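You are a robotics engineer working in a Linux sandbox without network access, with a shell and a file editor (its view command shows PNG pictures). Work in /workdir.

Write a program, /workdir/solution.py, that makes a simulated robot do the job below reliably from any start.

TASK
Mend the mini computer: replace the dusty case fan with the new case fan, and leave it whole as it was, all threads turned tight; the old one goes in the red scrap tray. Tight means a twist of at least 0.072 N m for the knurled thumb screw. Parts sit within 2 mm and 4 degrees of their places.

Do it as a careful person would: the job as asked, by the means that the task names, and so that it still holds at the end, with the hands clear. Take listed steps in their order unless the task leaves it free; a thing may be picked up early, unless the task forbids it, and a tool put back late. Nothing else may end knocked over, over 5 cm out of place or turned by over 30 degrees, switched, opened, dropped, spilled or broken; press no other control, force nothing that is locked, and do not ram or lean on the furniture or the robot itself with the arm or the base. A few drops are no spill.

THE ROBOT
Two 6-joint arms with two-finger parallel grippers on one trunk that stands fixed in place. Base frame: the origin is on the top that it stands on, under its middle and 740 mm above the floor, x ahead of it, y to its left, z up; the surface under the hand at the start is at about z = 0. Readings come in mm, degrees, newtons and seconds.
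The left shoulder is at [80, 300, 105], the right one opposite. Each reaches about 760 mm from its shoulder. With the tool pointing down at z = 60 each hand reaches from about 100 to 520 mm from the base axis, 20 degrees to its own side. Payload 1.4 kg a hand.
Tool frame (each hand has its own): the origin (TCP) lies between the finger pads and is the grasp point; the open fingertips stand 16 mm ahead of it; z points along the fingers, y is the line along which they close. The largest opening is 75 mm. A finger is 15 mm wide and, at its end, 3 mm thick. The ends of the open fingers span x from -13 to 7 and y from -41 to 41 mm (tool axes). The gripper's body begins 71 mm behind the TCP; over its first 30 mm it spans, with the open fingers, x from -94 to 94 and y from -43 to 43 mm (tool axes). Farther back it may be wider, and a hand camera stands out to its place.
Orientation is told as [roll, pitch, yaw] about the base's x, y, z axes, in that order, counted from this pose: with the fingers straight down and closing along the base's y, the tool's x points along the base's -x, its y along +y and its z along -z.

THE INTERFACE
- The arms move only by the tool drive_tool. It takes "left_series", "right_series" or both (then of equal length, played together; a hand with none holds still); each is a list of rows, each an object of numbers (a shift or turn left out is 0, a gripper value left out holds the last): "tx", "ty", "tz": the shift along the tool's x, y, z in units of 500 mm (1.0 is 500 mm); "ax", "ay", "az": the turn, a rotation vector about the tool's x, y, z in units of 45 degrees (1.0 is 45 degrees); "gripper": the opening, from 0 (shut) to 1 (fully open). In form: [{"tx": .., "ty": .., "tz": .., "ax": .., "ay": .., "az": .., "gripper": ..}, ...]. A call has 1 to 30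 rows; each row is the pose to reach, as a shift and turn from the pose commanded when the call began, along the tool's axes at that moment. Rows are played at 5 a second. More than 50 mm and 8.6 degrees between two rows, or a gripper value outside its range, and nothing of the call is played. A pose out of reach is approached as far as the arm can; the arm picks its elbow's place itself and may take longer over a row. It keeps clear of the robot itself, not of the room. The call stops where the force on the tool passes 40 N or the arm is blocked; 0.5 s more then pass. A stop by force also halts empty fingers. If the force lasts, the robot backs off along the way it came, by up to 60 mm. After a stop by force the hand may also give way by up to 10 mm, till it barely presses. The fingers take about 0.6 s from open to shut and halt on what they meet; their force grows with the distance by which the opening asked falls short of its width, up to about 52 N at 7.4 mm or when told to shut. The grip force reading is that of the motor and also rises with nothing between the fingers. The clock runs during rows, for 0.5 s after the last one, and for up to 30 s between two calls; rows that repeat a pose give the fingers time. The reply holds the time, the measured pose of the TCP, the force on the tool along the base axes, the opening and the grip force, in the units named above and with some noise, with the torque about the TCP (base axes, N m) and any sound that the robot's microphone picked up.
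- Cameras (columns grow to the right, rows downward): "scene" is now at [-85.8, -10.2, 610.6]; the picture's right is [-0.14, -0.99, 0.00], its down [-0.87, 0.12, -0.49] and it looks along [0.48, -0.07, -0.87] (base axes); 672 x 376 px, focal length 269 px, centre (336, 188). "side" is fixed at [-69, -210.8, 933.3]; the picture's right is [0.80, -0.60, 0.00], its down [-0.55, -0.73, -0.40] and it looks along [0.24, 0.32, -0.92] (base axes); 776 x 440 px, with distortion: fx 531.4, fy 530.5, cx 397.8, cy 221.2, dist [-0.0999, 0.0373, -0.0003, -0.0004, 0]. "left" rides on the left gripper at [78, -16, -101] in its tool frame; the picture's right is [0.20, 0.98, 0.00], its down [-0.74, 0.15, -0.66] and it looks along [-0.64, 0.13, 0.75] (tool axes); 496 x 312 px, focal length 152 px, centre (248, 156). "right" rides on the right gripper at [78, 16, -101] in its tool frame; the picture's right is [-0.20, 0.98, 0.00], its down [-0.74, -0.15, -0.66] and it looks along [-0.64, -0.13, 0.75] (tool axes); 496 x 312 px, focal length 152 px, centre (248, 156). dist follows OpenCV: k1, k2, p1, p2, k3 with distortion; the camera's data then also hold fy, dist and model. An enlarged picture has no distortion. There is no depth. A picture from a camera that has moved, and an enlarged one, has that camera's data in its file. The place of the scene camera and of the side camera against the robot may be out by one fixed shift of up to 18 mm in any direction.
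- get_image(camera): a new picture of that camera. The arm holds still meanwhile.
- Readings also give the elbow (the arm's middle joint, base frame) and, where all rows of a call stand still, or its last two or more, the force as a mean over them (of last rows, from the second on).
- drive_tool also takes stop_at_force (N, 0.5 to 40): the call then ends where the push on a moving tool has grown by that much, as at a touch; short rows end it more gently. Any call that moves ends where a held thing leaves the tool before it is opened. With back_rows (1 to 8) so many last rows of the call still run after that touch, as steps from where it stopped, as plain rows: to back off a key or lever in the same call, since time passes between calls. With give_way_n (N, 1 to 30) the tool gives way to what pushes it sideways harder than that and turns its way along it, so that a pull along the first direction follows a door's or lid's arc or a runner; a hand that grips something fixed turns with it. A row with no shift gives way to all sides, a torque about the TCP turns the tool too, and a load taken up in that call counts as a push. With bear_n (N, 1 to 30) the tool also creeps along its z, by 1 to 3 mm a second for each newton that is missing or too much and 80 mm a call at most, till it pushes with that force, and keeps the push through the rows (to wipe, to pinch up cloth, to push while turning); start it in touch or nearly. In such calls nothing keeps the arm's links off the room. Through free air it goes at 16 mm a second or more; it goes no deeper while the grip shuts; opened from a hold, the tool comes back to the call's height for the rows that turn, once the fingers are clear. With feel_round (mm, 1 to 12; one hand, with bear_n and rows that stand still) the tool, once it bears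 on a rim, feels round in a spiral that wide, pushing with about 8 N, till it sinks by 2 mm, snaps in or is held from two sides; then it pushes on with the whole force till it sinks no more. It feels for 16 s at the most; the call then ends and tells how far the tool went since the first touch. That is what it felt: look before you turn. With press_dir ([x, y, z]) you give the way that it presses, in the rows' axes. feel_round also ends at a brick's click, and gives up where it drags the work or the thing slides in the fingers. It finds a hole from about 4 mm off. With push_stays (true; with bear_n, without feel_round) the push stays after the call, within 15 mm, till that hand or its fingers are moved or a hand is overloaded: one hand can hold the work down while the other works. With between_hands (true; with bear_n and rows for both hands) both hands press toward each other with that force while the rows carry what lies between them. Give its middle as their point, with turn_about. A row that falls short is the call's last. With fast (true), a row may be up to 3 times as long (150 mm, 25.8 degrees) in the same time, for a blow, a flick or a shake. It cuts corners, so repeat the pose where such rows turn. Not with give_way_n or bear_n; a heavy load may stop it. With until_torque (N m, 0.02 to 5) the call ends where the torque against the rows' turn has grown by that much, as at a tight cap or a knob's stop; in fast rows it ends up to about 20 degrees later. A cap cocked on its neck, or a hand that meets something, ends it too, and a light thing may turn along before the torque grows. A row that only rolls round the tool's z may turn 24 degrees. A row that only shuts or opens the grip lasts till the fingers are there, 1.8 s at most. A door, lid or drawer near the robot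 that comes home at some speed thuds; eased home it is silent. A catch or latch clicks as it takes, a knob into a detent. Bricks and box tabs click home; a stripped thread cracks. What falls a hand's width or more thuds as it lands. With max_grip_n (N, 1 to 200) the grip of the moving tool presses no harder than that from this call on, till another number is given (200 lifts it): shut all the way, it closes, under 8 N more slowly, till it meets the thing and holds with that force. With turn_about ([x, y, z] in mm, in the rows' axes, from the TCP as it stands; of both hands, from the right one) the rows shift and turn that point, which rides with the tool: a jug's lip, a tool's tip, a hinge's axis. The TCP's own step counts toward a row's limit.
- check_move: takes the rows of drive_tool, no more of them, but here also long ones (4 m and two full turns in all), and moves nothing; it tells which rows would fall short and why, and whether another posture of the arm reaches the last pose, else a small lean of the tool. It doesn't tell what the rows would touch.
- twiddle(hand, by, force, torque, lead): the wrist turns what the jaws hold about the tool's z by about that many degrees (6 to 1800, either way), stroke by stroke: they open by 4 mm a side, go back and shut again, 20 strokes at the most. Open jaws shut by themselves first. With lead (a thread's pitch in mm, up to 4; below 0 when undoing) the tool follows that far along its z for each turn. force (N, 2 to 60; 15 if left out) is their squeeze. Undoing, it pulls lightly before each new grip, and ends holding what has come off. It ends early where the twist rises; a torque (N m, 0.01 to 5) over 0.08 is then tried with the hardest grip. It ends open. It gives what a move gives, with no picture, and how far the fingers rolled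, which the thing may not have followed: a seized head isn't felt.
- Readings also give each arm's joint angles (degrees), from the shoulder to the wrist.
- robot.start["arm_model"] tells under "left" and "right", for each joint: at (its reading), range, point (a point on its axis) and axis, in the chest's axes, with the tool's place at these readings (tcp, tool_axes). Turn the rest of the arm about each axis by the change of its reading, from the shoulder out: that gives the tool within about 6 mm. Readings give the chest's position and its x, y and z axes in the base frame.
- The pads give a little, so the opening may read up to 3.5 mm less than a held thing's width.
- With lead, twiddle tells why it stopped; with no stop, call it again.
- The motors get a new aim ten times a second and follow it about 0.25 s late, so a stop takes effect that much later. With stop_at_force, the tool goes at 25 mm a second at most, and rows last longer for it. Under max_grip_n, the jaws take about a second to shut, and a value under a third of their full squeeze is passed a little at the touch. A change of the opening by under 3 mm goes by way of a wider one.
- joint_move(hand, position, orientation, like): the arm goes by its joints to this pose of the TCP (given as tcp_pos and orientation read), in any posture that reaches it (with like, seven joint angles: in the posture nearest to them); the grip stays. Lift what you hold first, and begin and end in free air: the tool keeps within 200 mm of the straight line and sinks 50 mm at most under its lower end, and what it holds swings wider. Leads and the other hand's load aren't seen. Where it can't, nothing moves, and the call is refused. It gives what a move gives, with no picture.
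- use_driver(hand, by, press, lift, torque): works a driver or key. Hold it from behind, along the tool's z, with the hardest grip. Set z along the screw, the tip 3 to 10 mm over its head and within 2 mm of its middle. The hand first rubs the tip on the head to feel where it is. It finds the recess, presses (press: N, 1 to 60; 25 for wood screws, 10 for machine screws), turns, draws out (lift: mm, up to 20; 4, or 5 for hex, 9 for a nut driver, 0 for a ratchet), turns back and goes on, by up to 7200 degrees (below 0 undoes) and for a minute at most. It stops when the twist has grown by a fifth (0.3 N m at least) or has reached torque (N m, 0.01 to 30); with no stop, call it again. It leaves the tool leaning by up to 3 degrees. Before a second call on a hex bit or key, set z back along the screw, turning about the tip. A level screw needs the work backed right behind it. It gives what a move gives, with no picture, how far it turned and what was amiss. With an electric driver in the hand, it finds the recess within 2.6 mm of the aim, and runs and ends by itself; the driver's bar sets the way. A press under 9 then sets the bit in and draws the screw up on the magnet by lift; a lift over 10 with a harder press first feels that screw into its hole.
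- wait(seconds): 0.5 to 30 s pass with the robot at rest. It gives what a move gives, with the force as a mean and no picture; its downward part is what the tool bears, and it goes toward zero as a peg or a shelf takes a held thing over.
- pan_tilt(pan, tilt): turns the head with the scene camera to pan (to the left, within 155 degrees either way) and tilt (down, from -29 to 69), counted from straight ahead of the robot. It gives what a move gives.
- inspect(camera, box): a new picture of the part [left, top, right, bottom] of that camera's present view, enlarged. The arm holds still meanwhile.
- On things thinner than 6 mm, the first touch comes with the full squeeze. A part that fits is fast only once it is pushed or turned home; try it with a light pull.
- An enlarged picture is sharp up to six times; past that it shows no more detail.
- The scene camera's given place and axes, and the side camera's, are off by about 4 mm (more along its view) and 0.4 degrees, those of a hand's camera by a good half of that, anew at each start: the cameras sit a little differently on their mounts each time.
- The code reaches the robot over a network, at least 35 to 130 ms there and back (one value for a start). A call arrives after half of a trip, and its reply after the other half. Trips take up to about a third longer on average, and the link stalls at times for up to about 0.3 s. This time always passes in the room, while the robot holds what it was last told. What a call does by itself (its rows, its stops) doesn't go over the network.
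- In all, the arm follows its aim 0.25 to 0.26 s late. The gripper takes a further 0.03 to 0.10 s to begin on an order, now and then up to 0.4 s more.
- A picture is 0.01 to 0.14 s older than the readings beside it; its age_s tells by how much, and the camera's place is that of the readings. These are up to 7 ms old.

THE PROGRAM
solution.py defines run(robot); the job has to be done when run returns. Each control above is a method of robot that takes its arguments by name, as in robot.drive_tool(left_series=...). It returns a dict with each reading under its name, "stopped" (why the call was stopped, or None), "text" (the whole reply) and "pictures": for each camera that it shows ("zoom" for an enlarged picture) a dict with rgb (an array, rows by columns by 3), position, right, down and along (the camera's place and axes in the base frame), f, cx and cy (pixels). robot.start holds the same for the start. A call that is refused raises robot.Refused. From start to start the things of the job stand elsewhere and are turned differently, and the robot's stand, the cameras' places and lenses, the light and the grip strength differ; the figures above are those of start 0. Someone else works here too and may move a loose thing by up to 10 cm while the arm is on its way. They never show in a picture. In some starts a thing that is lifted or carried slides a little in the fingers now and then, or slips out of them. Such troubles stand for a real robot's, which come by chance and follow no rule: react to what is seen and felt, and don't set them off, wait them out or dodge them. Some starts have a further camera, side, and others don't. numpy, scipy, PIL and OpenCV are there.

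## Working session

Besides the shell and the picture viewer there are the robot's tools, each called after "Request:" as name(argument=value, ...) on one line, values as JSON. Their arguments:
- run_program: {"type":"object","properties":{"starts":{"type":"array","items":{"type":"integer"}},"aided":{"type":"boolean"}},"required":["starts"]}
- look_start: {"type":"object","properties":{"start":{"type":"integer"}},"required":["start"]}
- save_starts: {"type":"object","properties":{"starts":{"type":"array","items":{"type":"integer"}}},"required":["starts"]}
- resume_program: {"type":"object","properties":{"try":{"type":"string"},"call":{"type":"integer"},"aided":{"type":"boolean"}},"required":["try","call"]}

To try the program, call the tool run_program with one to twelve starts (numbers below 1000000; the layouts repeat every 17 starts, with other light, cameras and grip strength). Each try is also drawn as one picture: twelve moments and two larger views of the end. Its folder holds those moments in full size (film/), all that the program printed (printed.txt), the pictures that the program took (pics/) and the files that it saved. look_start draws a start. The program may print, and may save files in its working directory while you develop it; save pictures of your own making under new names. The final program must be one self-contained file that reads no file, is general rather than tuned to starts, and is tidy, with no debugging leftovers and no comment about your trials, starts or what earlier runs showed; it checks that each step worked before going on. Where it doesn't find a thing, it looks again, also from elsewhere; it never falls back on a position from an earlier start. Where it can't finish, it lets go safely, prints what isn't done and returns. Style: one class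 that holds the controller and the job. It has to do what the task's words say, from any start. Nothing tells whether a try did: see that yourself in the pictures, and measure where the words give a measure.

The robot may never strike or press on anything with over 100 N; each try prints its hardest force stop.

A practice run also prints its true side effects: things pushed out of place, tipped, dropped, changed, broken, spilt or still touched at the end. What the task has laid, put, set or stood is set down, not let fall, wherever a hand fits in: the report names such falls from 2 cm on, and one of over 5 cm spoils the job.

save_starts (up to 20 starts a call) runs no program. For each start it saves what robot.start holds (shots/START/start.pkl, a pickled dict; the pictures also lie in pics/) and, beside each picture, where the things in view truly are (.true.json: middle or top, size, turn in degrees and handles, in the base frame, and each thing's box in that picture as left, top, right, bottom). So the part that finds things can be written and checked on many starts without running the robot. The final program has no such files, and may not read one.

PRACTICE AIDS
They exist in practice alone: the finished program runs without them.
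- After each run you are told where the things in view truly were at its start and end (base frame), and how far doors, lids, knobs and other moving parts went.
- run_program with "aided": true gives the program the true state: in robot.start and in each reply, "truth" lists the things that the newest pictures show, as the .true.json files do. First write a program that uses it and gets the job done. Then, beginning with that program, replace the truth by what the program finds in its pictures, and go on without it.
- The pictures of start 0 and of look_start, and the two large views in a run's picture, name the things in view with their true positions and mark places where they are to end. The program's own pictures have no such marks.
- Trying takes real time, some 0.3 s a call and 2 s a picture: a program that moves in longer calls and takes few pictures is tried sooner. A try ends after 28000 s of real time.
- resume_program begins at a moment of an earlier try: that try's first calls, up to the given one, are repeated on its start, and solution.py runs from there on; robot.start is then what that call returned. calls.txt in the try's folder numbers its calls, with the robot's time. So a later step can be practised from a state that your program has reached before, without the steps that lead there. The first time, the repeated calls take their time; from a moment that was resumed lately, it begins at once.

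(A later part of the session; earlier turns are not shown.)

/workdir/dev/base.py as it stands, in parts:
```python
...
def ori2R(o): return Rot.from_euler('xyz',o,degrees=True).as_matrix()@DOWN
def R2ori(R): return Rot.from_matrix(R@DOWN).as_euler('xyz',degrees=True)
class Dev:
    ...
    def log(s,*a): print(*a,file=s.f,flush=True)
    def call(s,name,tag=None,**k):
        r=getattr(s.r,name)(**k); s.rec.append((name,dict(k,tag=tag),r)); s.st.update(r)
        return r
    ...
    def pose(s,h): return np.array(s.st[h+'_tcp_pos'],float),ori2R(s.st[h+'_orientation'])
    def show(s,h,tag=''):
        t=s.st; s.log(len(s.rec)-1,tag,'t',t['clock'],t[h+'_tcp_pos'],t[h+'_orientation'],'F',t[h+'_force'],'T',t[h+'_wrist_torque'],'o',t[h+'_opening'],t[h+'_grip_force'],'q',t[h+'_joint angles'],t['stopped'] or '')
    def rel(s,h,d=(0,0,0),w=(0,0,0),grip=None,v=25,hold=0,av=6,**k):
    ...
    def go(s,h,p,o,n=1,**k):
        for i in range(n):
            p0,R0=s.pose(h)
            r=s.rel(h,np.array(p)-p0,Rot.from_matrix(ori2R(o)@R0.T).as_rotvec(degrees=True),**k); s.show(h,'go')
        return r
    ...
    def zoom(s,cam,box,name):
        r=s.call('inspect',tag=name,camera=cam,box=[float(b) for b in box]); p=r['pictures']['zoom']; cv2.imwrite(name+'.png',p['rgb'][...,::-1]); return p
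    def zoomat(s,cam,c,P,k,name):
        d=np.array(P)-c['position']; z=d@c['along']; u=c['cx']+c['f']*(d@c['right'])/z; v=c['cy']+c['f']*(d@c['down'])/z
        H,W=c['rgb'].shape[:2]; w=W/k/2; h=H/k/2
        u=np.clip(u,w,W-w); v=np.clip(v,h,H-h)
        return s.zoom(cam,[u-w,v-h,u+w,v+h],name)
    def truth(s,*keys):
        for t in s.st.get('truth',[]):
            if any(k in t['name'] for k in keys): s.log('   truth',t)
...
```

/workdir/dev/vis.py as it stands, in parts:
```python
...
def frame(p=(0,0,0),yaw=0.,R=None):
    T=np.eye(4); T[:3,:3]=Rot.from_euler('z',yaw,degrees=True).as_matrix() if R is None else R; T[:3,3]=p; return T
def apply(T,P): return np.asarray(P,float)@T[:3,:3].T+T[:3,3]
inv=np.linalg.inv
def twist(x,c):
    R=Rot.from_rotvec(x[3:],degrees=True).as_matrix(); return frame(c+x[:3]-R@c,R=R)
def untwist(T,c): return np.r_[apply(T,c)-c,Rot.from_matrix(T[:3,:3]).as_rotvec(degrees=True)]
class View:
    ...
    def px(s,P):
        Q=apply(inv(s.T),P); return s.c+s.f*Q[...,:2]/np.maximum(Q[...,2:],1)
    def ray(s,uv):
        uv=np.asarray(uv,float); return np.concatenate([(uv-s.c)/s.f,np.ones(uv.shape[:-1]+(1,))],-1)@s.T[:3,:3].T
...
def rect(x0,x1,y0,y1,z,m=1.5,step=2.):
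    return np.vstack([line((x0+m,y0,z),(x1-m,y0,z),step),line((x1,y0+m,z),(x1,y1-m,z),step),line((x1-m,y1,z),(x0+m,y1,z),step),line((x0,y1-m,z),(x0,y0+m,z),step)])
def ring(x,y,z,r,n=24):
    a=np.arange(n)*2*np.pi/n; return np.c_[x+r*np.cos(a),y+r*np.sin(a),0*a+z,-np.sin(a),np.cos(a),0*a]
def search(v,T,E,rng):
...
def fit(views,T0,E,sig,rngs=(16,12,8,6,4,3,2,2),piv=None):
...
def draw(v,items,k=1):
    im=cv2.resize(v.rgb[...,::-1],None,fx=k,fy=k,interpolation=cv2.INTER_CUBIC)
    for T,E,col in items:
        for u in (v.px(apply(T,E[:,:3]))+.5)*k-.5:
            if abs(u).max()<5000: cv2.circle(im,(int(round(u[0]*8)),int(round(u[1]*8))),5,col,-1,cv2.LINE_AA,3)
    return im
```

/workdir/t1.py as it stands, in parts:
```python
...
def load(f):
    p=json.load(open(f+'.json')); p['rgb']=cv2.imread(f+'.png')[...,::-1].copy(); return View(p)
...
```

View /workdir/pics/m.png

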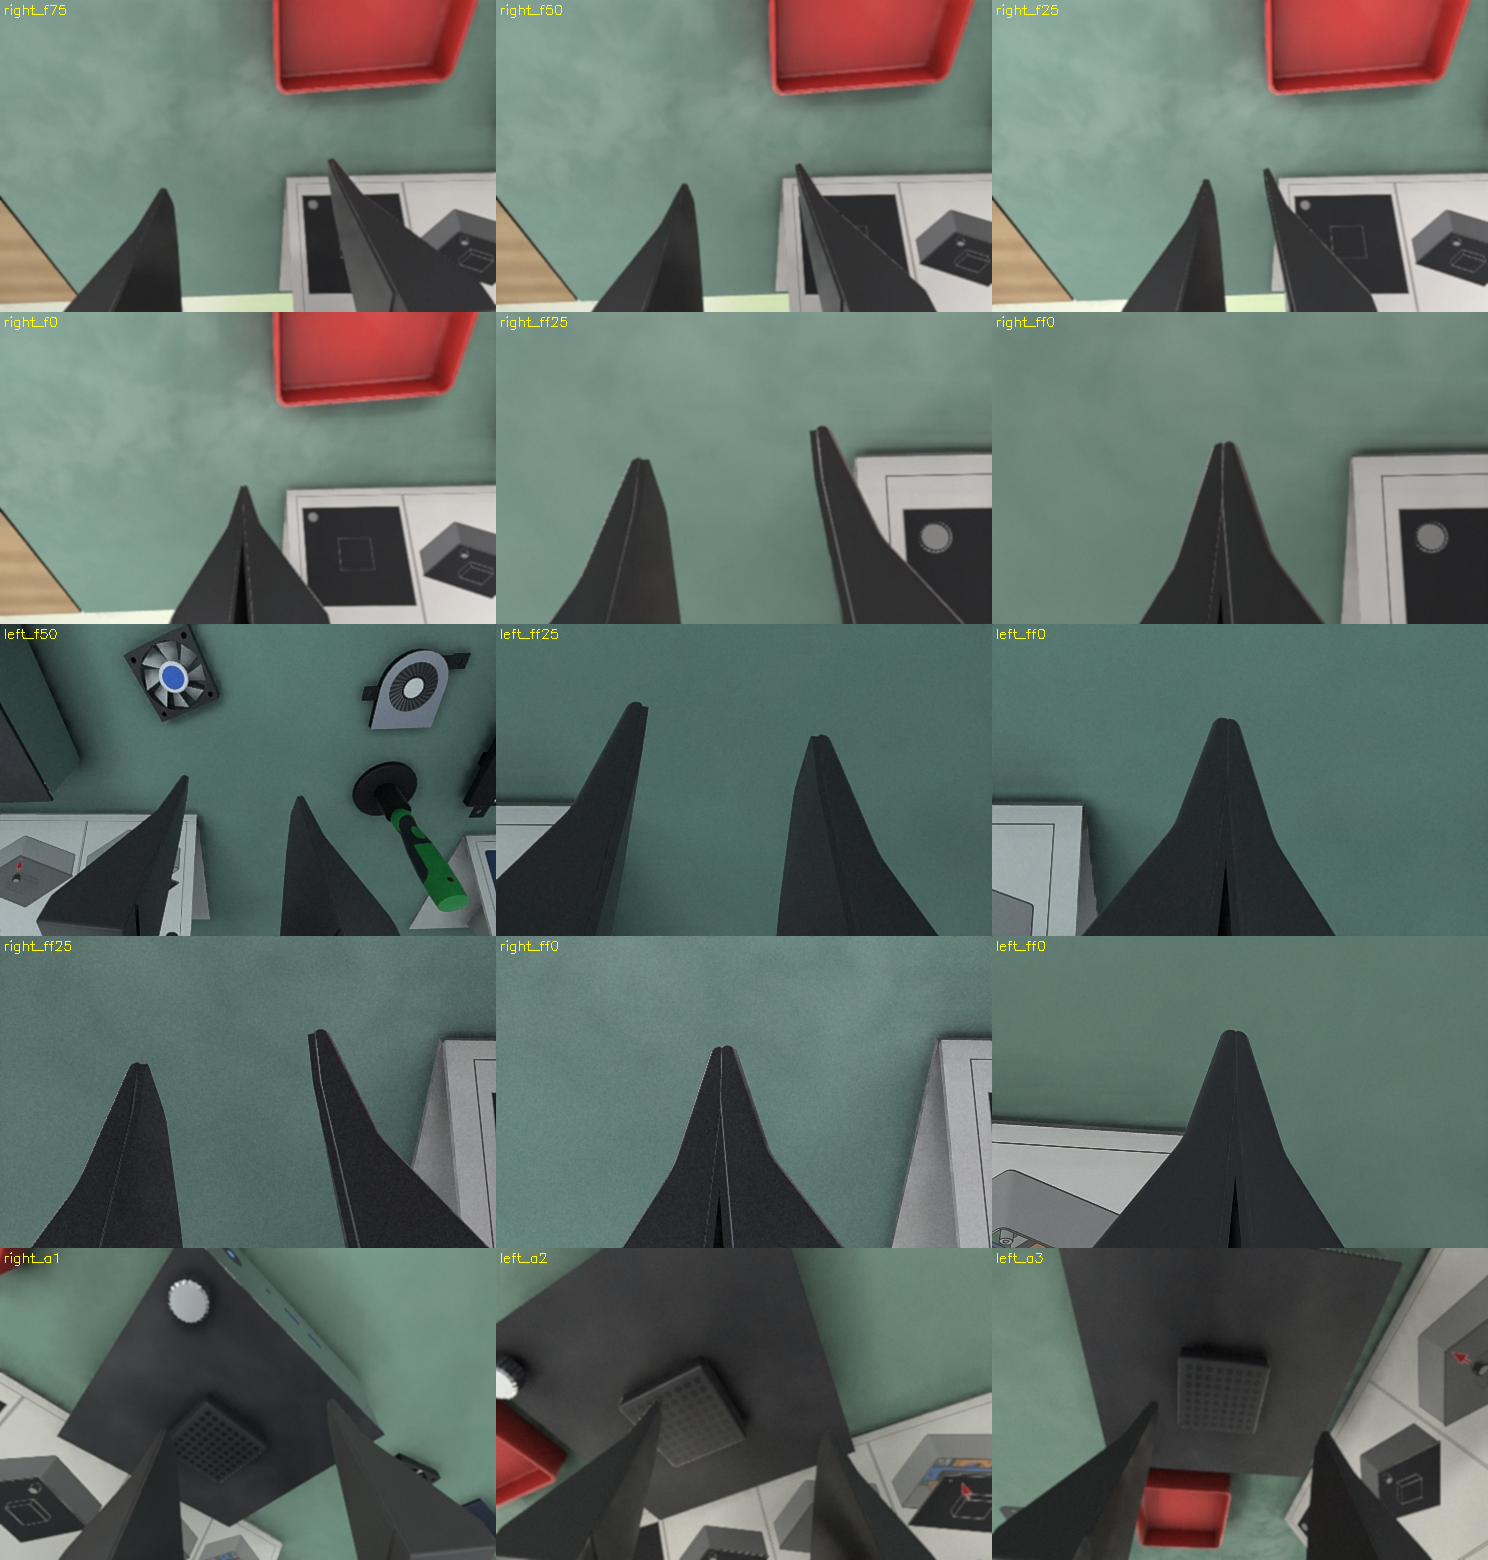

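```bash
cd /workdir; cat > t2.py <<'E'
exec(open('dev/base.py').read()); exec(open('dev/vis.py').read())
def loadrec(run):
    rec=pickle.load(open(f'runs/{run}/rec.pkl','rb')); st={}; P={}
    for n,k,r in rec:
        st.update(r)
        if k.get('tag'): P[k['tag']]=(View(list(r['pictures'].values())[0]),dict(st))
    return P
def tool(st,h): return frame(st[h+'_tcp_pos'],R=ori2R(st[h+'_orientation']))
if __name__=='__main__':
  for s in range(6):
    d=pickle.load(open(f'shots/{s}/start.pkl','rb'))
    for h in ('left','right'):
        C=inv(tool(d,h))@View(d['pictures'][h]).T; print(s,h,C[:3,3],Rot.from_matrix(C[:3,:3]).as_rotvec(degrees=True))
  for run in ['004_start16','004_start3','004_start10']:
    P=loadrec(run)
    for h in ('right','left'):
        rays=[];ys=[]
        for n in ['f75','f50','ff25','ff0']:
            v,st=P[h+'_'+n]; Tt=tool(st,h); o=st[h+'_opening']
            for sg in (1,-1):
                u=v.px(apply(Tt,[0,sg*(o/2+1),16]))
                r=int(7*v.f/140); x0,y0=int(u[0])-r,int(u[1])-r
                g=v.rgb[y0:y0+2*r,x0:x0+2*r,1].astype(np.float32); g=cv2.resize(g,None,fx=4,fy=4,interpolation=cv2.INTER_CUBIC)
                m=g<(np.median(g[:8])+np.percentile(g,2))/2; yy,xx=np.nonzero(m); t=yy<yy.min()+4*.4*v.f/140
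                uv=np.array([x0+(xx[t].mean()+.5)/4-.5,y0+yy.min()/4-.5])
                rays.append(Tt[:3,:3].T@v.ray(uv)); ys.append(sg*(o/2+.8) if o>1 else 0); c=(inv(Tt)@v.T)[:3,3]
        A=[];b=[]
        for d,y in zip(rays,ys):
            d=d/np.linalg.norm(d); M=np.eye(3)-np.outer(d,d); A.append(M); b.append(M@(c-[0,y,0]))
        x=np.linalg.lstsq(np.vstack(A),np.concatenate(b),rcond=None); print(run,h,'tip',x[0],np.sqrt(x[1]/16),'cam',c)
E
python3 t2.py; cat > t3.py <<'E'
from t2 import *
import sys
T=frame((265,30,0))
E=np.vstack([rect(-75,75,-75,75,60),ring(-59,-59,76,8.2)])
E2=np.vstack([E]+[ring((i-3.5)*5.25,(j-3.5)*5.25,73,1.8,6) for i in range(8) for j in range(8)])
def vis(v,Tt,o,T,E):
    m=np.zeros(v.rgb.shape[:2],np.uint8)
    for sg in (1,-1):
        pts=np.array([(x,sg*(o/2+y),z) for z,xs,ys in ((19,(-5,5),(-3,5)),(-5,(-12,12),(-3,10)),(-60,(-25,25),(-3,32))) for x in xs for y in ys])
        cv2.fillConvexPoly(m,cv2.convexHull(v.px(apply(Tt,pts)).astype(np.int32)),1)
    u=np.clip(v.px(apply(T,E[:,:3])).astype(int),0,[495,311]); return E[m[u[:,1],u[:,0]]==0]
out=[];ims=[]
for run in ['004_start16','004_start3','004_start10']:
    P=loadrec(run)
    for h in ('right','left'):
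        for n in [f'a{i}' for i in range(14)]+[f'b{i}' for i in range(12)]:
            v,st=P[h+'_'+n]; Tt=tool(st,h)
            T1,k,s=fit([v],T,vis(v,Tt,75,T,E),[8,8,8,3,3,3],rngs=(30,24,16,12,8,6,4,3))
            e=vis(v,Tt,75,T1,E2)
            T1,k,s=fit([v],T1,e,[8,8,8,3,3,3],rngs=(3,2,2))
            D=T@inv(T1); x=untwist(D,Tt[:3,3]); out.append((run,h,n,st[h+'_joint angles'],Tt,D@Tt,s,k/len(e),st[h+'_force'],st['arm_model'][h]))
            if (run=='004_start16' and h=='right') or n in('a1','a2','a3','a4','b1'): print(run[4:],h,n,Tt[:3,3].round(),R2ori(Tt[:3,:3]).round(),'err',x.round(1),k,len(e),s.max().round(1))
pickle.dump(out,open('err.pkl','wb'))
E
python3 t3.py
```

```text
0 left [  78.22  -16.46 -102.17] [-34.38 -28.04  74.75]
0 right [ 78.59  16.08 -99.34] [-29.64 -36.27  96.91]
1 left [  78.36  -16.29 -101.25] [-34.39 -27.92  74.72]
1 right [ 78.42  16.42 -99.71] [-29.52 -36.22  96.88]
2 left [  77.85  -16.03 -101.97] [-34.36 -27.92  74.74]
2 right [ 77.99  16.05 -98.91] [-29.53 -36.25  96.88]
3 left [  78.2   -16.22 -101.68] [-34.3  -28.08  74.63]
3 right [ 78.24  15.61 -99.44] [-29.44 -36.31  96.78]
4 left [  78.5   -16.24 -101.71] [-34.27 -28.04  74.67]
4 right [ 78.25  16.51 -99.54] [-29.46 -36.25  96.78]
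5 left [  78.35  -15.66 -101.82] [-34.29 -28.06  74.88]
5 right [ 77.62  16.25 -99.33] [-29.46 -36.36  96.95]
004_start16 right tip [ 4.65 -0.44 12.56] [0.22] cam [ 77.87  16.3  -99.51]
004_start16 left tip [ 9.05 -3.65 12.59] [0.21] cam [  78.32  -16.28 -102.04]
004_start3 right tip [ 7.54 -1.18 14.42] [0.25] cam [ 78.19  16.03 -99.35]
004_start3 left tip [ 9.99 -3.17 10.63] [0.24] cam [  77.91  -16.45 -101.93]
004_start10 right tip [ 7.66 -0.71 14.63] [0.22] cam [ 78.58  15.73 -99.43]
004_start10 left tip [ 8.01 -0.84  9.28] [0.24] cam [  77.91  -16.38 -102.  ]
start16 right a0 [231. -14. 106.] [ -4.  -4. -16.] err [-2.1  1.  -2.4 -0.7 -1.2 -2.3] 243 389 0.4
start16 right a1 [223.  18. 116.] [-0. -2. 56.] err [-3.6 -3.6 -1.4 -0.7 -1.3 -4. ] 589 627 0.3
start16 right a2 [219. -24. 105.] [ 2.  0. 45.] err [-4.5 -3.7 -1.1 -1.4 -1.  -2.7] 473 564 0.5
start16 right a3 [218.  30. 127.] [ 6. -4. 57.] err [-3.2 -3.9 -1.5 -0.8 -1.4 -4.3] 520 554 0.3
start16 right a4 [261. -25. 105.] [-3. -3. 84.] err [-8.  -5.  -1.1 -1.1 -0.9 -4.5] 513 605 0.5
start16 right a5 [216.  10. 127.] [ 0.  0. 14.] err [-2.7  0.8 -2.5 -1.3 -1.3 -3.1] 617 623 0.3
start16 right a6 [251. -17. 107.] [ 3.  6. 65.] err [-3.4 -3.  -0.5 -0.9 -0.1 -3.5] 457 603 0.5
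start16 right a7 [225. -19. 107.] [-1.  5. 11.] err [-3.2  0.  -1.3 -1.6 -1.1 -2. ] 391 429 0.4
start16 right a8 [222.  29. 107.] [ 3. -2.  4.] err [-4.1 -2.8 -1.3 -1.1 -0.4 -2.5] 578 612 0.3
start16 right a9 [242.  42. 119.] [-5. -1. 58.] err [-4.3 -2.  -2.4 -0.2 -1.5 -4.5] 539 660 0.3
start16 right a10 [214.   4. 121.] [-3. -4. 43.] err [-4.5 -4.3 -1.8 -1.  -0.9 -2.4] 543 617 0.5
start16 right a11 [254.   6. 130.] [  2.   4. -12.] err [-2.3  1.3 -2.3 -1.3 -1.5 -2.3] 506 648 0.3
start16 right a12 [212. -11. 118.] [-3.  6. 12.] err [-1.3  2.1 -1.5 -0.8 -1.5 -4.1] 525 545 0.3
start16 right a13 [258. -14. 126.] [ 0.  3. 16.] err [-3.  -0.3 -1.4 -1.3 -1.3 -4.1] 350 517 0.3
start16 right b0 [244.  11. 110.] [ 1. -0. 46.] err [-4.7 -2.6 -1.3 -0.9 -1.3 -3.5] 584 639 0.3
start16 right b1 [246.  12. 110.] [ 1. -0. 46.] err [-5.8 -2.  -1.3 -0.8 -1.2 -3.3] 579 643 0.3
start16 right b2 [248.  12. 110.] [ 1. -0. 46.] err [-6.5 -1.4 -1.3 -0.8 -1.3 -3.2] 572 643 0.3
start16 right b3 [248.  12. 110.] [ 1. -0. 46.] err [-4.7 -2.4 -1.5 -0.8 -1.3 -3.5] 569 643 0.3
start16 right b4 [246.  11. 110.] [ 1. -0. 46.] err [-4.  -2.9 -1.6 -0.9 -1.2 -3.5] 577 640 0.3
start16 right b5 [244.  10. 108.] [ 1.  0. 46.] err [-3.9 -2.9 -1.9 -1.  -1.2 -3.5] 579 636 0.3
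start16 right b6 [244.  11. 109.] [ 1.  0. 46.] err [-3.9 -2.8 -1.2 -1.3 -1.  -3.5] 579 637 0.3
start16 right b7 [245.  15. 110.] [ 1. -0. 46.] err [-3.9 -2.8 -1.5 -0.8 -1.3 -3.5] 573 642 0.3
start16 right b8 [244.  16. 110.] [ 1. -0. 46.] err [-3.9 -4.  -1.8 -0.9 -1.2 -3.5] 576 643 0.3
start16 right b9 [244.  15. 109.] [ 1. -0. 46.] err [-4.6 -2.1 -1.8 -0.9 -1.2 -3.3] 581 643 0.3
start16 right b10 [244.  13. 108.] [ 1.  0. 46.] err [-4.9 -1.8 -2.  -1.4 -1.  -3.3] 571 640 0.3
start16 right b11 [243.  11. 108.] [ 1.  0. 46.] err [-5.7 -1.7 -1.3 -1.4 -1.  -3.2] 582 637 0.3
start16 left a1 [216.  90. 116.] [ 2. -2. -3.] err [ 2.1  2.2  0.4  1.4 -0.9 -4.1] 237 298 0.7
start16 left a2 [268.  60. 106.] [  1.  -3. -35.] err [ 3.2  0.4  0.7  1.6 -1.4 -2. ] 420 566 0.3
start16 left a3 [270.  43. 126.] [  2.  -6. -91.] err [ -2.3 -13.3 -15.7  -1.9  -2.9  -0.7] 277 620 0.3
start16 left a4 [256.  90. 111.] [ -4.   5. -64.] err [ 4.8 -4.5 -9.5 -2.4 -2.3 -3.9] 344 589 0.5
start16 left b1 [249.  44. 112.] [ -2.  -2. -45.] err [ 4.1 -1.   0.2  0.9 -1.2 -3.1] 455 648 0.3
start3 right a1 [220.  16. 116.] [-0. -2. 57.] err [ 2.3  1.5 -5.3  5.   0.5 -0.5] 343 586 0.5
start3 right a2 [220. -25. 105.] [ 2.  0. 45.] err [ 2.7  5.  -0.7  2.5  2.8  1.5] 411 571 0.6
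start3 right a3 [218.  31. 126.] [ 6. -4. 58.] err [-5.3  4.3  0.7  1.7  0.6 -0.4] 477 524 0.3
start3 right a4 [262. -24. 106.] [-3. -3. 84.] err [-8.2  5.2 -0.4  1.3  0.7 -0.2] 570 613 0.3
start3 right b1 [245.  12. 110.] [ 1.  0. 46.] err [-7.5  5.5  0.5  1.7  0.7 -0.2] 612 645 0.3
start3 left a1 [214.  90. 115.] [ 2. -2. -3.] err [ 3.   3.3 -3.   1.9 -0.4 -1. ] 183 257 1.1
start3 left a2 [268.  60. 106.] [  1.  -3. -36.] err [ 6.2  1.6  0.8  2.2  2.6 -0.3] 253 548 0.4
start3 left a3 [270.  43. 126.] [  2.  -6. -91.] err [ 3.8 -1.1 -3.6  2.3 -1.2 -0.4] 548 618 0.3
start3 left a4 [256.  91. 111.] [ -4.   5. -63.] err [ 3.2 -1.7 -8.3  0.1 -1.7 -0.8] 286 567 0.5
start3 left b1 [249.  40. 111.] [ -2.  -2. -46.] err [ 3.5  0.5 -3.4  1.7 -0.5 -0.8] 476 644 0.3
start10 right a1 [222.  18. 115.] [-0. -2. 56.] err [-1.6  2.5 -0.2 -0.7 -2.6 -2.5] 570 617 0.3
start10 right a2 [219. -25. 106.] [ 1.  0. 45.] err [-1.7  2.4  0.2 -1.2 -2.4 -1.5] 501 575 0.4
start10 right a3 [218.  30. 125.] [ 6. -4. 58.] err [-1.2  2.3 -1.2 -0.8 -2.6 -2.5] 521 562 0.3
start10 right a4 [260. -24. 106.] [-3. -3. 84.] err [-5.1  2.2  1.3 -1.1 -2.3 -2.3] 548 616 0.3
start10 right b1 [245.   9. 111.] [ 1.  0. 46.] err [-3.7  3.9 -0.1 -0.8 -2.5 -1.7] 589 646 0.3
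start10 left a1 [215.  88. 117.] [ 2. -2. -3.] err [ 0.9  1.2 -4.8  1.7 -1.  -2.9] 240 306 0.6
start10 left a2 [268.  59. 105.] [  1.  -2. -35.] err [ 4.7 -0.3  1.   1.7  3.5 -1.3] 194 568 0.4
start10 left a3 [269.  44. 128.] [  2.  -6. -91.] err [ -1.5  -0.1 -11.6  -1.   -2.4  -0.7] 350 612 0.3
start10 left a4 [256.  90. 111.] [ -4.   4. -64.] err [ 2.8 -2.1 -3.8  1.2 -1.2 -2.9] 480 587 0.5
start10 left b1 [248.  44. 111.] [ -2.  -1. -46.] err [ 0.3 -0.6 -4.9  1.4 -1.3 -2.3] 330 635 0.3
```

```bash
cd /workdir; cat > dev/e3.py <<'E'
def main(d):
    sc=d.st['pictures']['scene']; sd=d.st['pictures']['side']
    for h,sg in (('right',1),('left',-1)):
        c=d.st['pictures'].get(h)
        d.go(h,[260,-sg*250,150],[0,0,sg*10])
        d.go(h,[150,-sg*150,130],[0,0,sg*50])
        for g in (75,60,45,30,15):
            d.rel(h,grip=g,hold=3); d.zoom(h,[186,115,310,193],f'{h}_f{g}')
        for i,o in enumerate([(0,0,sg*55),(0,0,sg*100),(0,0,-sg*30)]):
            d.go(h,[150,-sg*150,130],o,grip=75)
            d.zoomat('scene',sc,d.pose(h)[0]+[0,0,10],4,f'{h}_s{i}')
            d.zoomat('side',sd,d.pose(h)[0]+[0,0,10],5,f'{h}_d{i}')
        d.go(h,[290,-sg*280,150],[0,0,0])
E
cat dev/base.py dev/e3.py > solution.py
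```

```text
(no output)
```

Request:
run_program(starts=[3])

```text
start 3: the program ran to its end; ended at 49 s after 44 calls; force stops 0; side effects: none; picture: runs/005_start3/film.png
truly, at the start (base frame, mm): new case fan middle [208.0, 189.0, 5.0], turned 86.0 degrees; mini computer lid middle [265.0, 30.0, 63.0], turned -90.0 degrees; knurled thumb screw middle [206.0, -29.0, 63.0], turned -90.0 degrees; scrap top [240.0, -170.0, 4.0], turned -90.0 degrees; green cross screwdriver middle [381.0, 385.0, 70.0], turned -90.0 degrees; screwdriver foot middle [380.0, 385.0, 20.0], turned -90.0 degrees; netbook blower middle [288.0, 380.0, 4.0], turned -90.0 degrees; red scrap tray middle [240.0, -170.0, 15.0], turned -90.0 degrees; screw rail middle [200.0, 365.0, 9.0], turned -90.0 degrees; flat netbook battery middle [290.0, 492.0, 17.0], turned 0.0 degrees; battery rest middle [290.0, 485.0, 6.0], turned 0.0 degrees; leaflet middle [485.0, 26.0, 133.0], turned -94.0 degrees; mini computer middle [265.0, 30.0, 29.0], turned -90.0 degrees; black pack lid middle [345.0, -660.0, 14.0], turned -90.0 degrees; nickel contact plate middle [167.0, -590.0, 15.0], turned -90.0 degrees; green guard board middle [222.0, -650.0, 15.0], turned -90.0 degrees
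truly, at the end (base frame, mm): new case fan middle [208.0, 189.0, 5.0], turned 86.0 degrees; mini computer lid middle [265.0, 30.0, 63.0], turned -90.0 degrees; knurled thumb screw middle [206.0, -29.0, 63.0], turned -90.0 degrees; scrap top [240.0, -170.0, 4.0], turned -90.0 degrees; green cross screwdriver middle [381.0, 385.0, 70.0], turned -90.0 degrees; netbook blower middle [288.0, 380.0, 4.0], turned -90.0 degrees; screw rail middle [200.0, 365.0, 9.0], turned -90.0 degrees; red scrap tray middle [240.0, -170.0, 15.0], turned -90.0 degrees; screwdriver foot middle [380.0, 385.0, 20.0], turned -90.0 degrees; flat netbook battery middle [290.0, 492.0, 17.0], turned 0.0 degrees; battery rest middle [290.0, 485.0, 6.0], turned 0.0 degrees; mini computer middle [265.0, 30.0, 29.0], turned -90.0 degrees; leaflet middle [485.0, 26.0, 133.0], turned -94.0 degrees; nickel contact plate middle [167.0, -590.0, 15.0], turned -90.0 degrees; nickel contact plate middle [167.0, -630.0, 15.0], turned -90.0 degrees; green guard board middle [222.0, -650.0, 15.0], turned -90.0 degrees
```

```bash
cd /workdir; cat > t4.py <<'E'
from t2 import *
P=loadrec('005_start3')
def plane(v,Tt,y,k=6):
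    x=np.arange(-50,25,1/k); z=np.arange(-60,30,1/k); X,Z=np.meshgrid(x,z)
    uv=v.px(apply(Tt,np.dstack([X,X*0+y,Z]))).astype(np.float32); im=cv2.remap(v.rgb,uv[...,0],uv[...,1],cv2.INTER_LINEAR)[...,::-1]
    im=np.clip(im*1.8,0,255).astype(np.uint8)
    for a in range(-50,25,10):
        for b in range(-60,30,10): cv2.circle(im,((a+50)*k,(b+60)*k),3 if a==b==0 else 1,(0,0,255),-1)
    return im
rows=[]
for h,sg in (('right',1),('left',-1)):
    r=[]
    for n,y in (('f75',-sg*37.5),('f75',sg*37.5),('s0',-sg*37.5)):
        v,st=P[h+'_'+n]; r.append(plane(v,tool(st,h),y))
    rows.append(np.hstack(r))
r=np.hstack([P['right_s0'][0].rgb[...,::-1],P['right_s2'][0].rgb[...,::-1]]); r=np.pad(r,((0,0),(0,1350-r.shape[1]),(0,0)))
cv2.imwrite('pics/m.png',np.vstack(rows+[r]))
E
python3 t4.py
```

```text
(no output)
```

View /workdir/pics/m.png

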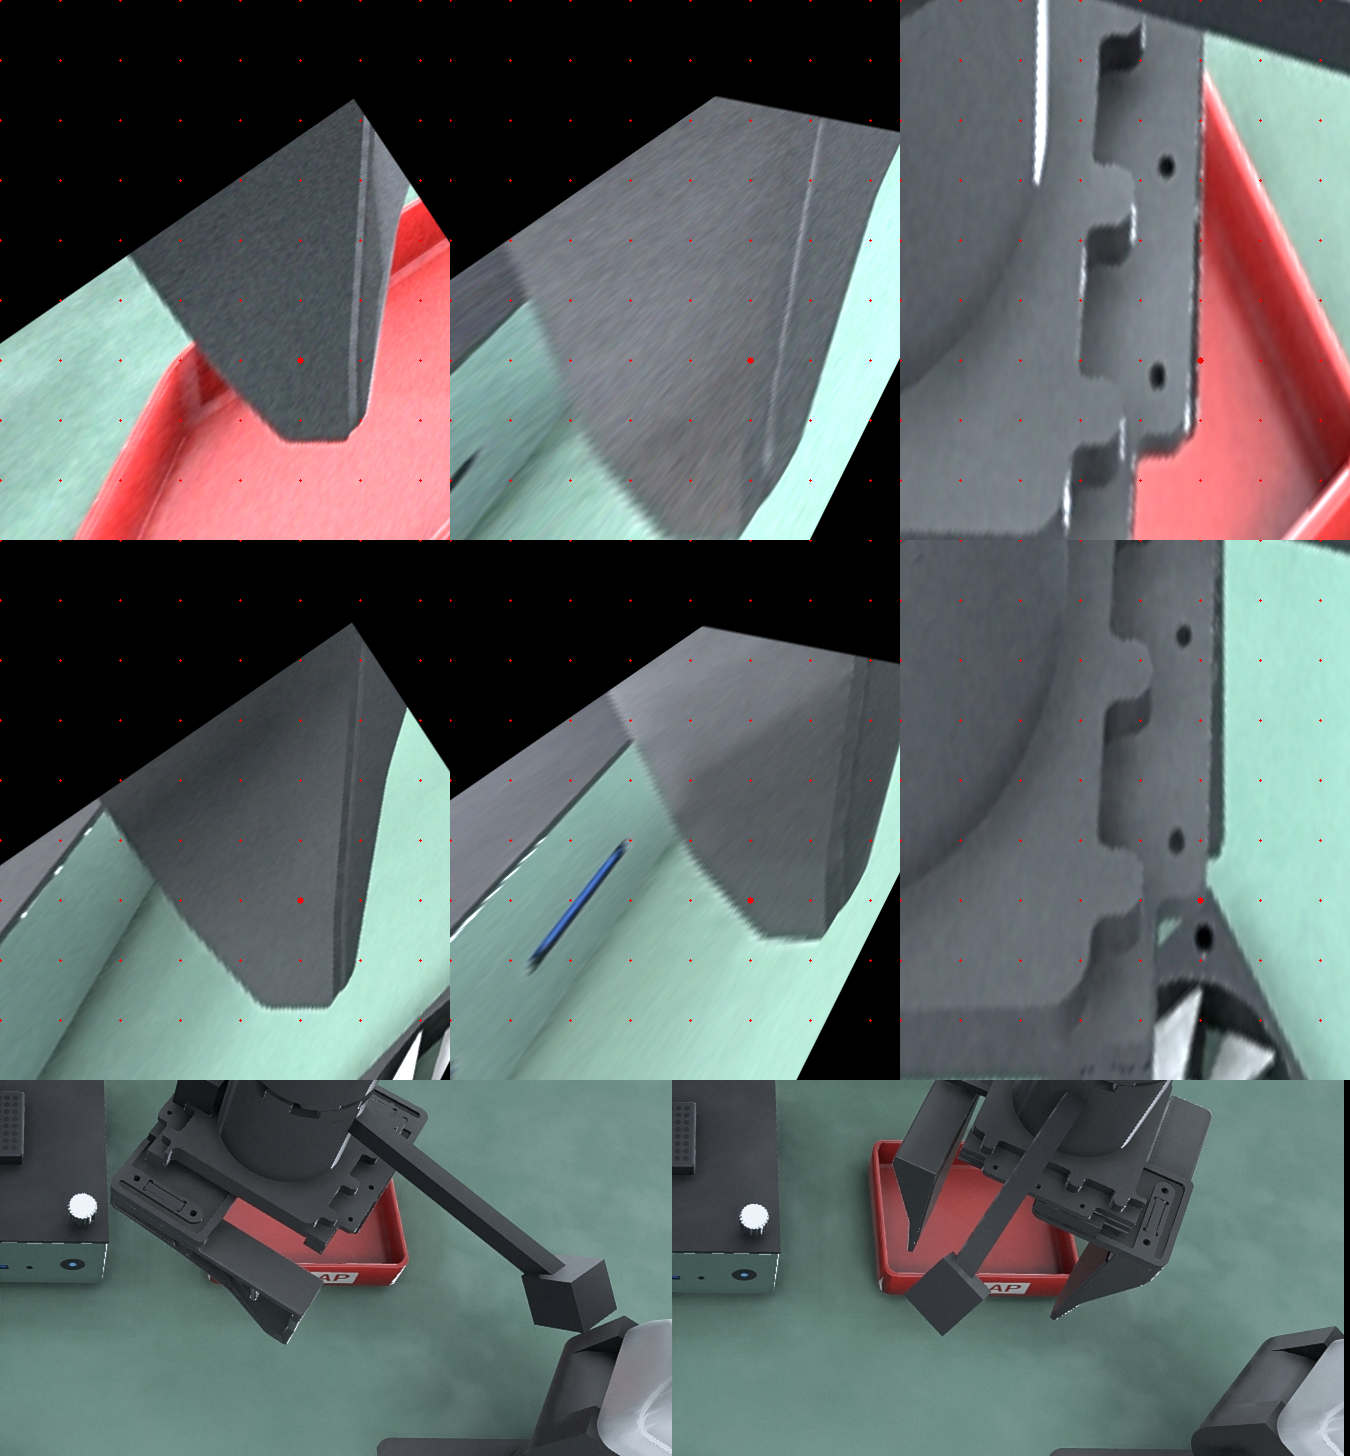

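```bash
cd /workdir; cat > t5.py <<'E'
from t2 import *
from scipy.optimize import least_squares
sets=[]
for run,names in [('005_start3',['f75','f60','f45','f30','f15'])]+[(r,['f75','f50','f25','ff25']) for r in ['004_start16','004_start3','004_start10']]:
    P=loadrec(run)
    for h in ('right','left'):
        L=[]
        C=np.mean([inv(tool(P[h+'_'+n][1],h))@P[h+'_'+n][0].T for n in names],0)
        for n in names:
            v,st=P[h+'_'+n]; v.T=C; L.append((v,st[h+'_opening']))
        sets.append((run,h,L))
def seg(a,b,n):
    a=np.array(a,float);b=np.array(b,float); t=(np.arange(n)+1)/(n+1); return np.hstack([a+(b-a)*t[:,None],np.tile((b-a)/np.linalg.norm(b-a),(n,1))])
def model(p,o,camy):
    A=(p[0],0,-14);B=(p[1],0,p[2]);C=(p[3],0,16);D=(5.5,0,16)
    E=(p[4],p[5],13.5);F=(p[6],p[7],p[8]);G=(p[9],p[10],-32); t=(p[11],.9,p[12]),(p[11],2.2,p[12])
    out=[]
    for sg in (1,-1):
        e=[seg(E,F,16),seg(F,G,12),seg(*t,4)]
        if sg*camy<o/2-6: e+=[seg(A,B,12),seg(B,C,10),seg(C,D,8)]
        e=np.vstack(e); e[:,1]=sg*(e[:,1]+o/2); e[:,4]*=sg; out.append(e)
    return np.vstack(out)
p=np.array([-31,-18,3,-5.5, 6,3,8,7,-12,10,17,5.5,15.5])
tips={('3','right'):(7.54,-1.18,14.42),('3','left'):(9.99,-3.17,10.63),('16','right'):(4.65,-.44,12.56),('16','left'):(9.05,-3.65,12.59),('10','right'):(7.66,-.71,14.63),('10','left'):(8.01,-.84,9.28)}
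off=np.array([np.array(tips[r[9:],h])-[5.5+1.3,0,15.5-2] for r,h,L in sets])
for rng in (10,8,6,4,3,2,2):
    M=[[search(v,frame(off[i]),model(p,o,v.T[1,3]),rng if v.f>400 else max(2,rng//2)) for v,o in L] for i,(r,h,L) in enumerate(sets)]
    def res(x):
        return np.concatenate([((v.px(model(x[:13],o,v.T[1,3])[:,:3]+x[13+3*i:16+3*i])-q)*n).sum(1)[ok] for i,(r,h,L) in enumerate(sets) for (v,o),(q,n,ok) in zip(L,M[i])])
    r=least_squares(res,np.r_[p,off.ravel()],loss='cauchy',f_scale=rng/5); p=r.x[:13]; off=r.x[13:].reshape(-1,3)
print(p,np.median(abs(r.fun)))
for (r,h,L),o in zip(sets,off): print(r,h,o)
ims=[draw(v,[(frame(off[i]),model(p,o,v.T[1,3]),(0,0,255))]) for i,j in ((0,0),(1,2),(3,3)) for v,o in [sets[i][2][j]]]
cv2.imwrite('pics/m.png',np.hstack(ims))
for h in ('right','left'):
  X=[]
  for s in range(17):
    d=pickle.load(open(f'shots/{s}/start.pkl','rb')); v=View(d['pictures'][h]); v.T=inv(tool(d,h))@v.T
    T1,k,sd=fit([v],np.eye(4),model(p,75,v.T[1,3]),[4,4,4,.01,.01,.01],rngs=(6,4,3,2,2)); X.append(np.r_[T1[:3,3],k])
  X=np.array(X); print(h,np.median(X,0),X.std(0))
E
python3 t5.py
```

```text
[4859.67 5252.88  588.63 4652.42 5313.13  112.52 5302.37    2.65  613.38 4981.81  753.08 5325.02  612.53] 0.10927071595355842
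005_start3 right [-5288.69     0.53  -644.4 ]
005_start3 left [-5294.69    -2.9   -635.21]
004_start16 right [-5302.61    -1.4   -626.82]
004_start16 left [-5386.59    19.82  -484.41]
004_start3 right [-5251.97    12.35  -703.78]
004_start3 left [-5265.31   -10.91  -683.69]
004_start10 right [-5299.61    -1.43  -627.51]
004_start10 left [-5278.5     -8.28  -664.82]
right [0. 0. 0. 0.] [0. 0. 0. 0.]
left [0. 0. 0. 0.] [0. 0. 0. 0.]
```

View /workdir/pics/m.png

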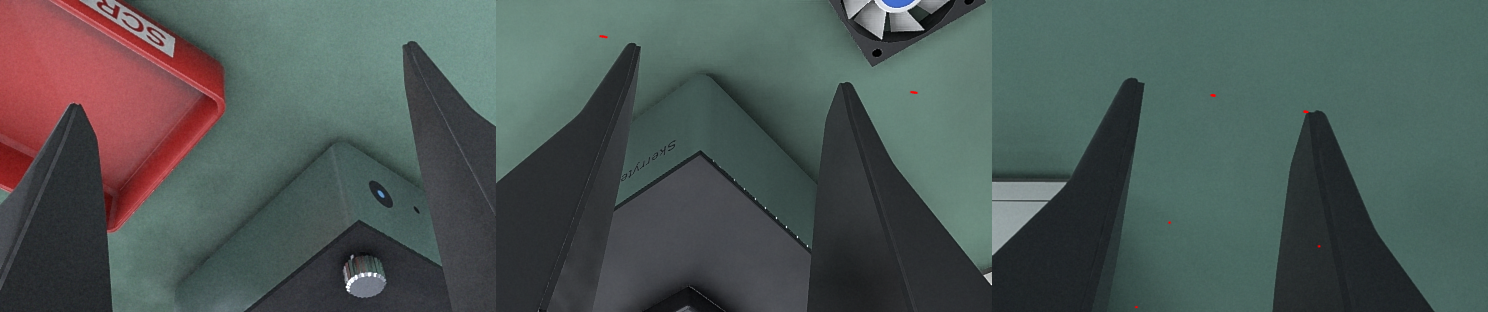

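```bash
cd /workdir; python3 - <<'E'
s=open('t5.py').read()
s=s.replace("r=least_squares(res,np.r_[p,off.ravel()],","x0=np.r_[p,off.ravel()]; r=least_squares(lambda x:np.r_[res(x),np.tile((x-x0)*.05,100)],x0,")
s=s.replace("(10,8,6,4,3,2,2)","(10,10,8,8,6,6,4,4,3,3,2,2,2)")
open('t5.py','w').write(s)
E
python3 t5.py
```

```text
[-28.97 -17.62   2.42  -5.12   5.57   3.3    5.5    7.72 -10.57   5.68  16.42   0.81  23.69] 0.000731656098952449
005_start3 right [-0.12 -1.82  1.78]
005_start3 left [ 1.95 -1.67 -1.86]
004_start16 right [-3.47 -1.39 -0.5 ]
004_start16 left [ 1.05 -2.79  0.19]
004_start3 right [-0.55 -1.91  1.1 ]
004_start3 left [ 2.11 -2.28 -2.02]
004_start10 right [-0.56 -1.43  1.33]
004_start10 left [ 0.15  0.15 -3.85]
right [ -0.15   0.23  -0.98 122.  ] [ 1.79  1.51  1.24 11.75]
left [  0.04   0.22  -2.57 122.  ] [2.12 1.65 1.88 9.6 ]
```

View /workdir/pics/m.png

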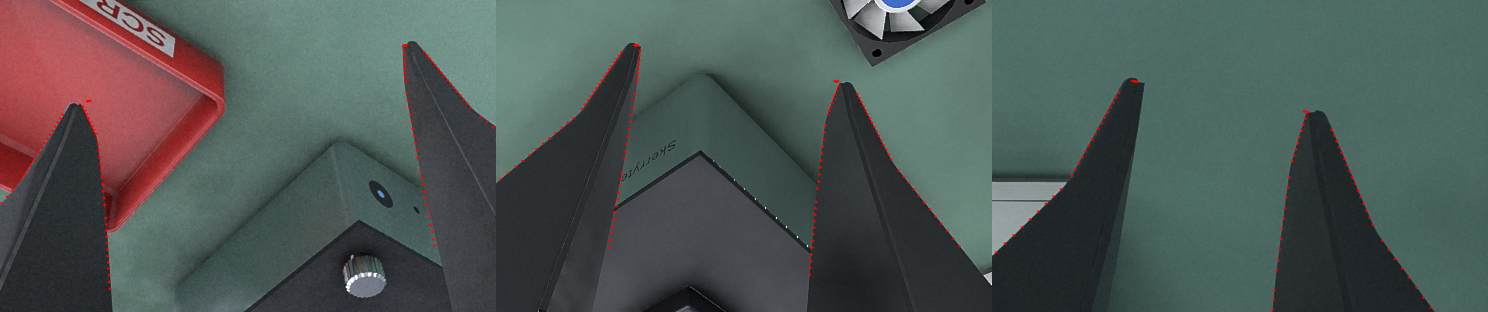

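```bash
cd /workdir; sed -i 's/t=(p\[11\],.9,p\[12\]),(p\[11\],2.2,p\[12\])/t=(p[11],1.2,16),(p[11],2.2,16)/' t5.py; python3 t5.py | head -1; cat > dev/x.py <<'E'
def seg(a,b,n):
    a=np.array(a,float);b=np.array(b,float); t=(np.arange(n)+1)/(n+1); return np.hstack([a+(b-a)*t[:,None],np.tile((b-a)/np.linalg.norm(b-a),(n,1))])
def fingers(o,camy):
    A,B,C,D=(-29,0,-14),(-17.6,0,2.4),(-5.1,0,16),(5.5,0,16); E,F,G=(5.55,3.3,13.5),(5.5,7.72,-10.57),(5.65,16.42,-32); out=[]
    for sg in (1,-1):
        e=[seg(E,F,16),seg(F,G,12),seg((5.55,1.2,16),(5.55,2.2,16),4)]
        if sg*camy<o/2-6: e+=[seg(A,B,12),seg(B,C,10),seg(C,D,8)]
        e=np.vstack(e); e[:,1]=sg*(e[:,1]+o/2); e[:,4]*=sg; out.append(e)
    return np.vstack(out)
def vis(v,Tt,o,T,E):
    m=np.zeros(v.rgb.shape[:2],np.uint8)
    for sg in (1,-1):
        for sec in (((17,(-7,7),(-1,4.5)),(-11,(-28,7),(-1,9))),((-11,(-28,7),(-1,9)),(-70,(-60,7),(-1,33)))):
            pts=np.array([(x,sg*(o/2+y),z) for z,xs,ys in sec for x in xs for y in ys])
            cv2.fillConvexPoly(m,cv2.convexHull(v.px(apply(Tt,pts)).astype(np.int32)),1)
    u=np.clip(v.px(apply(T,E[:,:3])).astype(int),0,[495,311]); return E[m[u[:,1],u[:,0]]==0]
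LID=rect(-75,75,-75,75,60)
DOTS=np.vstack([ring((i-3.5)*5.25,(j-3.5)*5.25,73,1.8,6) for i in range(8) for j in range(8)])
class X:
    def __init__(s,d):
        s.d=d; s.C={}; s.D={'left':np.eye(4),'right':np.eye(4)}; s.n=0
    def read(s,h): p,R=s.d.pose(h); return frame(p,R=R)
    def true(s,h): return s.D[h]@s.read(h)
    def calib(s,h):
        v=View(s.d.zoom(h,[186,115,310,193],h+'_cal')); v.T=inv(s.read(h))@v.T
        T1,k,sd=fit([v],np.eye(4),fingers(s.d.st[h+'_opening'],v.T[1,3]),[4,4,4,.01,.01,.01],rngs=(20,16,12,8,6,4,3,2,2))
        s.C[h]=inv(T1)@v.T; s.d.log('calib',h,T1[:3,3],k,'C=',s.C[h].round(4).tolist())
    def view(s,h,box=(124,50,372,206),name=None):
        s.n+=1; v=View(s.d.zoom(h,box,name or f'{h}_v{s.n}')); v.T=s.true(h)@s.C[h]; return v
    def look(s,h,T,E1,E2,first=False,box=(124,50,372,206)):
        v=s.view(h,box); Tt=s.true(h); o=s.d.st[h+'_opening']; best=None; rs=np.random.RandomState(0)
        for i in range(12 if first else 3):
            T0=twist(rs.randn(6)*[4,4,2,1,1,2]*(i>0)*(1 if first else .4),Tt[:3,3])@T
            T1,k,sd=fit([v],T0,vis(v,Tt,o,T0,E1),[8,8,8,3,3,3],rngs=(24,16,12,8,6,4,3) if first else (10,8,6,4,3))
            e=vis(v,Tt,o,T1,E2); T1,k,sd=fit([v],T1,e,[8,8,8,3,3,3],rngs=(3,2,2))
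            if best is None or k>best[0]: best=(k,T1,len(e))
        s.D[h]=T@inv(best[1])@s.D[h]; Tt=s.true(h)
        s.d.log('look',s.n,best[0],best[2],'true',Tt[:3,3],R2ori(Tt[:3,:3]),'err',untwist(s.D[h],s.read(h)[:3,3]))
    def go(s,h,p,o,**k):
        T=inv(s.D[h])@frame(p,R=ori2R(o)); return s.d.go(h,T[:3,3],R2ori(T[:3,:3]),**k)
def extra(r): return [l for l in r['text'].split('\n') if not l.startswith(('left_','right_','chest','head','clock'))]
E
cat > dev/e4.py <<'E'
def main(d):
    x=X(d); h='right'; T=frame((265,30,0)); sc=d.st['pictures']['scene']; sd=d.st['pictures']['side']
    x.calib(h); x.calib('left')
    d.go(h,[260,-200,135],[0,0,30])
    d.go(h,[215,-10,120],[0,0,55])
    E1=np.vstack([LID,ring(-59,-59,76,8.2)]); E2=np.vstack([E1,DOTS])
    x.look(h,T,E1,E2,True)
    for z in (100,100,80,80):
        x.go(h,[206,-29,z],[0,0,55],grip=30,v=8); x.look(h,T,E1,E2)
    d.zoomat('scene',sc,[206,-29,70],6,'s0')
    x.view(h,[207,110,290,162],'z0')
    for i in range(5):
        r=d.call('twiddle',hand=h,by=-360,lead=-0.7,force=25); d.log(extra(r)); d.show(h)
        d.zoomat('scene',sc,[206,-29,70],6,f's{i+1}'); d.truth('thumb'); x.look(h,T,LID,np.vstack([LID,DOTS]),True)
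        if d.st[h+'_opening']<19: break
E
cat dev/base.py dev/vis.py dev/x.py dev/e4.py > solution.py
```

```text
[-29.29 -17.94   2.44  -5.46   5.23   3.3    5.16   7.71 -10.52   5.34  16.43   5.56  15.5 ] 0.0006071680514210032
```

Request:
run_program(starts=[3], aided=true)

```text
start 3: the program ran to its end; ended at 53 s after 18 calls; force stops 0; side effects: pc lid is still touched; pc screw is still touched; picture: runs/006_start3/film.png
truly, at the start (base frame, mm): new case fan middle [208.0, 189.0, 5.0], turned 86.0 degrees; mini computer lid middle [265.0, 30.0, 63.0], turned -90.0 degrees; knurled thumb screw middle [206.0, -29.0, 63.0], turned -90.0 degrees; scrap top [240.0, -170.0, 4.0], turned -90.0 degrees; green cross screwdriver middle [381.0, 385.0, 70.0], turned -90.0 degrees; screwdriver foot middle [380.0, 385.0, 20.0], turned -90.0 degrees; netbook blower middle [288.0, 380.0, 4.0], turned -90.0 degrees; red scrap tray middle [240.0, -170.0, 15.0], turned -90.0 degrees; screw rail middle [200.0, 365.0, 9.0], turned -90.0 degrees; flat netbook battery middle [290.0, 492.0, 17.0], turned 0.0 degrees; battery rest middle [290.0, 485.0, 6.0], turned 0.0 degrees; leaflet middle [485.0, 26.0, 133.0], turned -94.0 degrees; mini computer middle [265.0, 30.0, 29.0], turned -90.0 degrees; black pack lid middle [345.0, -660.0, 14.0], turned -90.0 degrees; nickel contact plate middle [167.0, -590.0, 15.0], turned -90.0 degrees; green guard board middle [222.0, -650.0, 15.0], turned -90.0 degrees
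truly, at the end (base frame, mm): new case fan middle [208.0, 189.0, 5.0], turned 86.0 degrees; mini computer lid middle [265.0, 30.0, 63.0], turned -90.0 degrees; knurled thumb screw middle [206.0, -29.0, 63.0], turned 37.0 degrees; scrap top [240.0, -170.0, 4.0], turned -90.0 degrees; green cross screwdriver middle [381.0, 385.0, 70.0], turned -90.0 degrees; mini computer middle [265.0, 30.0, 29.0], turned -90.0 degrees; screwdriver foot middle [380.0, 385.0, 20.0], turned -90.0 degrees; red scrap tray middle [240.0, -170.0, 15.0], turned -90.0 degrees; netbook blower middle [288.0, 380.0, 4.0], turned -90.0 degrees; screw rail middle [200.0, 365.0, 9.0], turned -90.0 degrees; flat netbook battery middle [290.0, 492.0, 17.0], turned 0.0 degrees; battery rest middle [290.0, 485.0, 6.0], turned 0.0 degrees; leaflet middle [485.0, 26.0, 133.0], turned -94.0 degrees; leaflet middle [539.0, 700.0, 133.0], turned -90.0 degrees; blue netbook middle [285.0, 700.0, 13.0], turned -90.0 degrees
```

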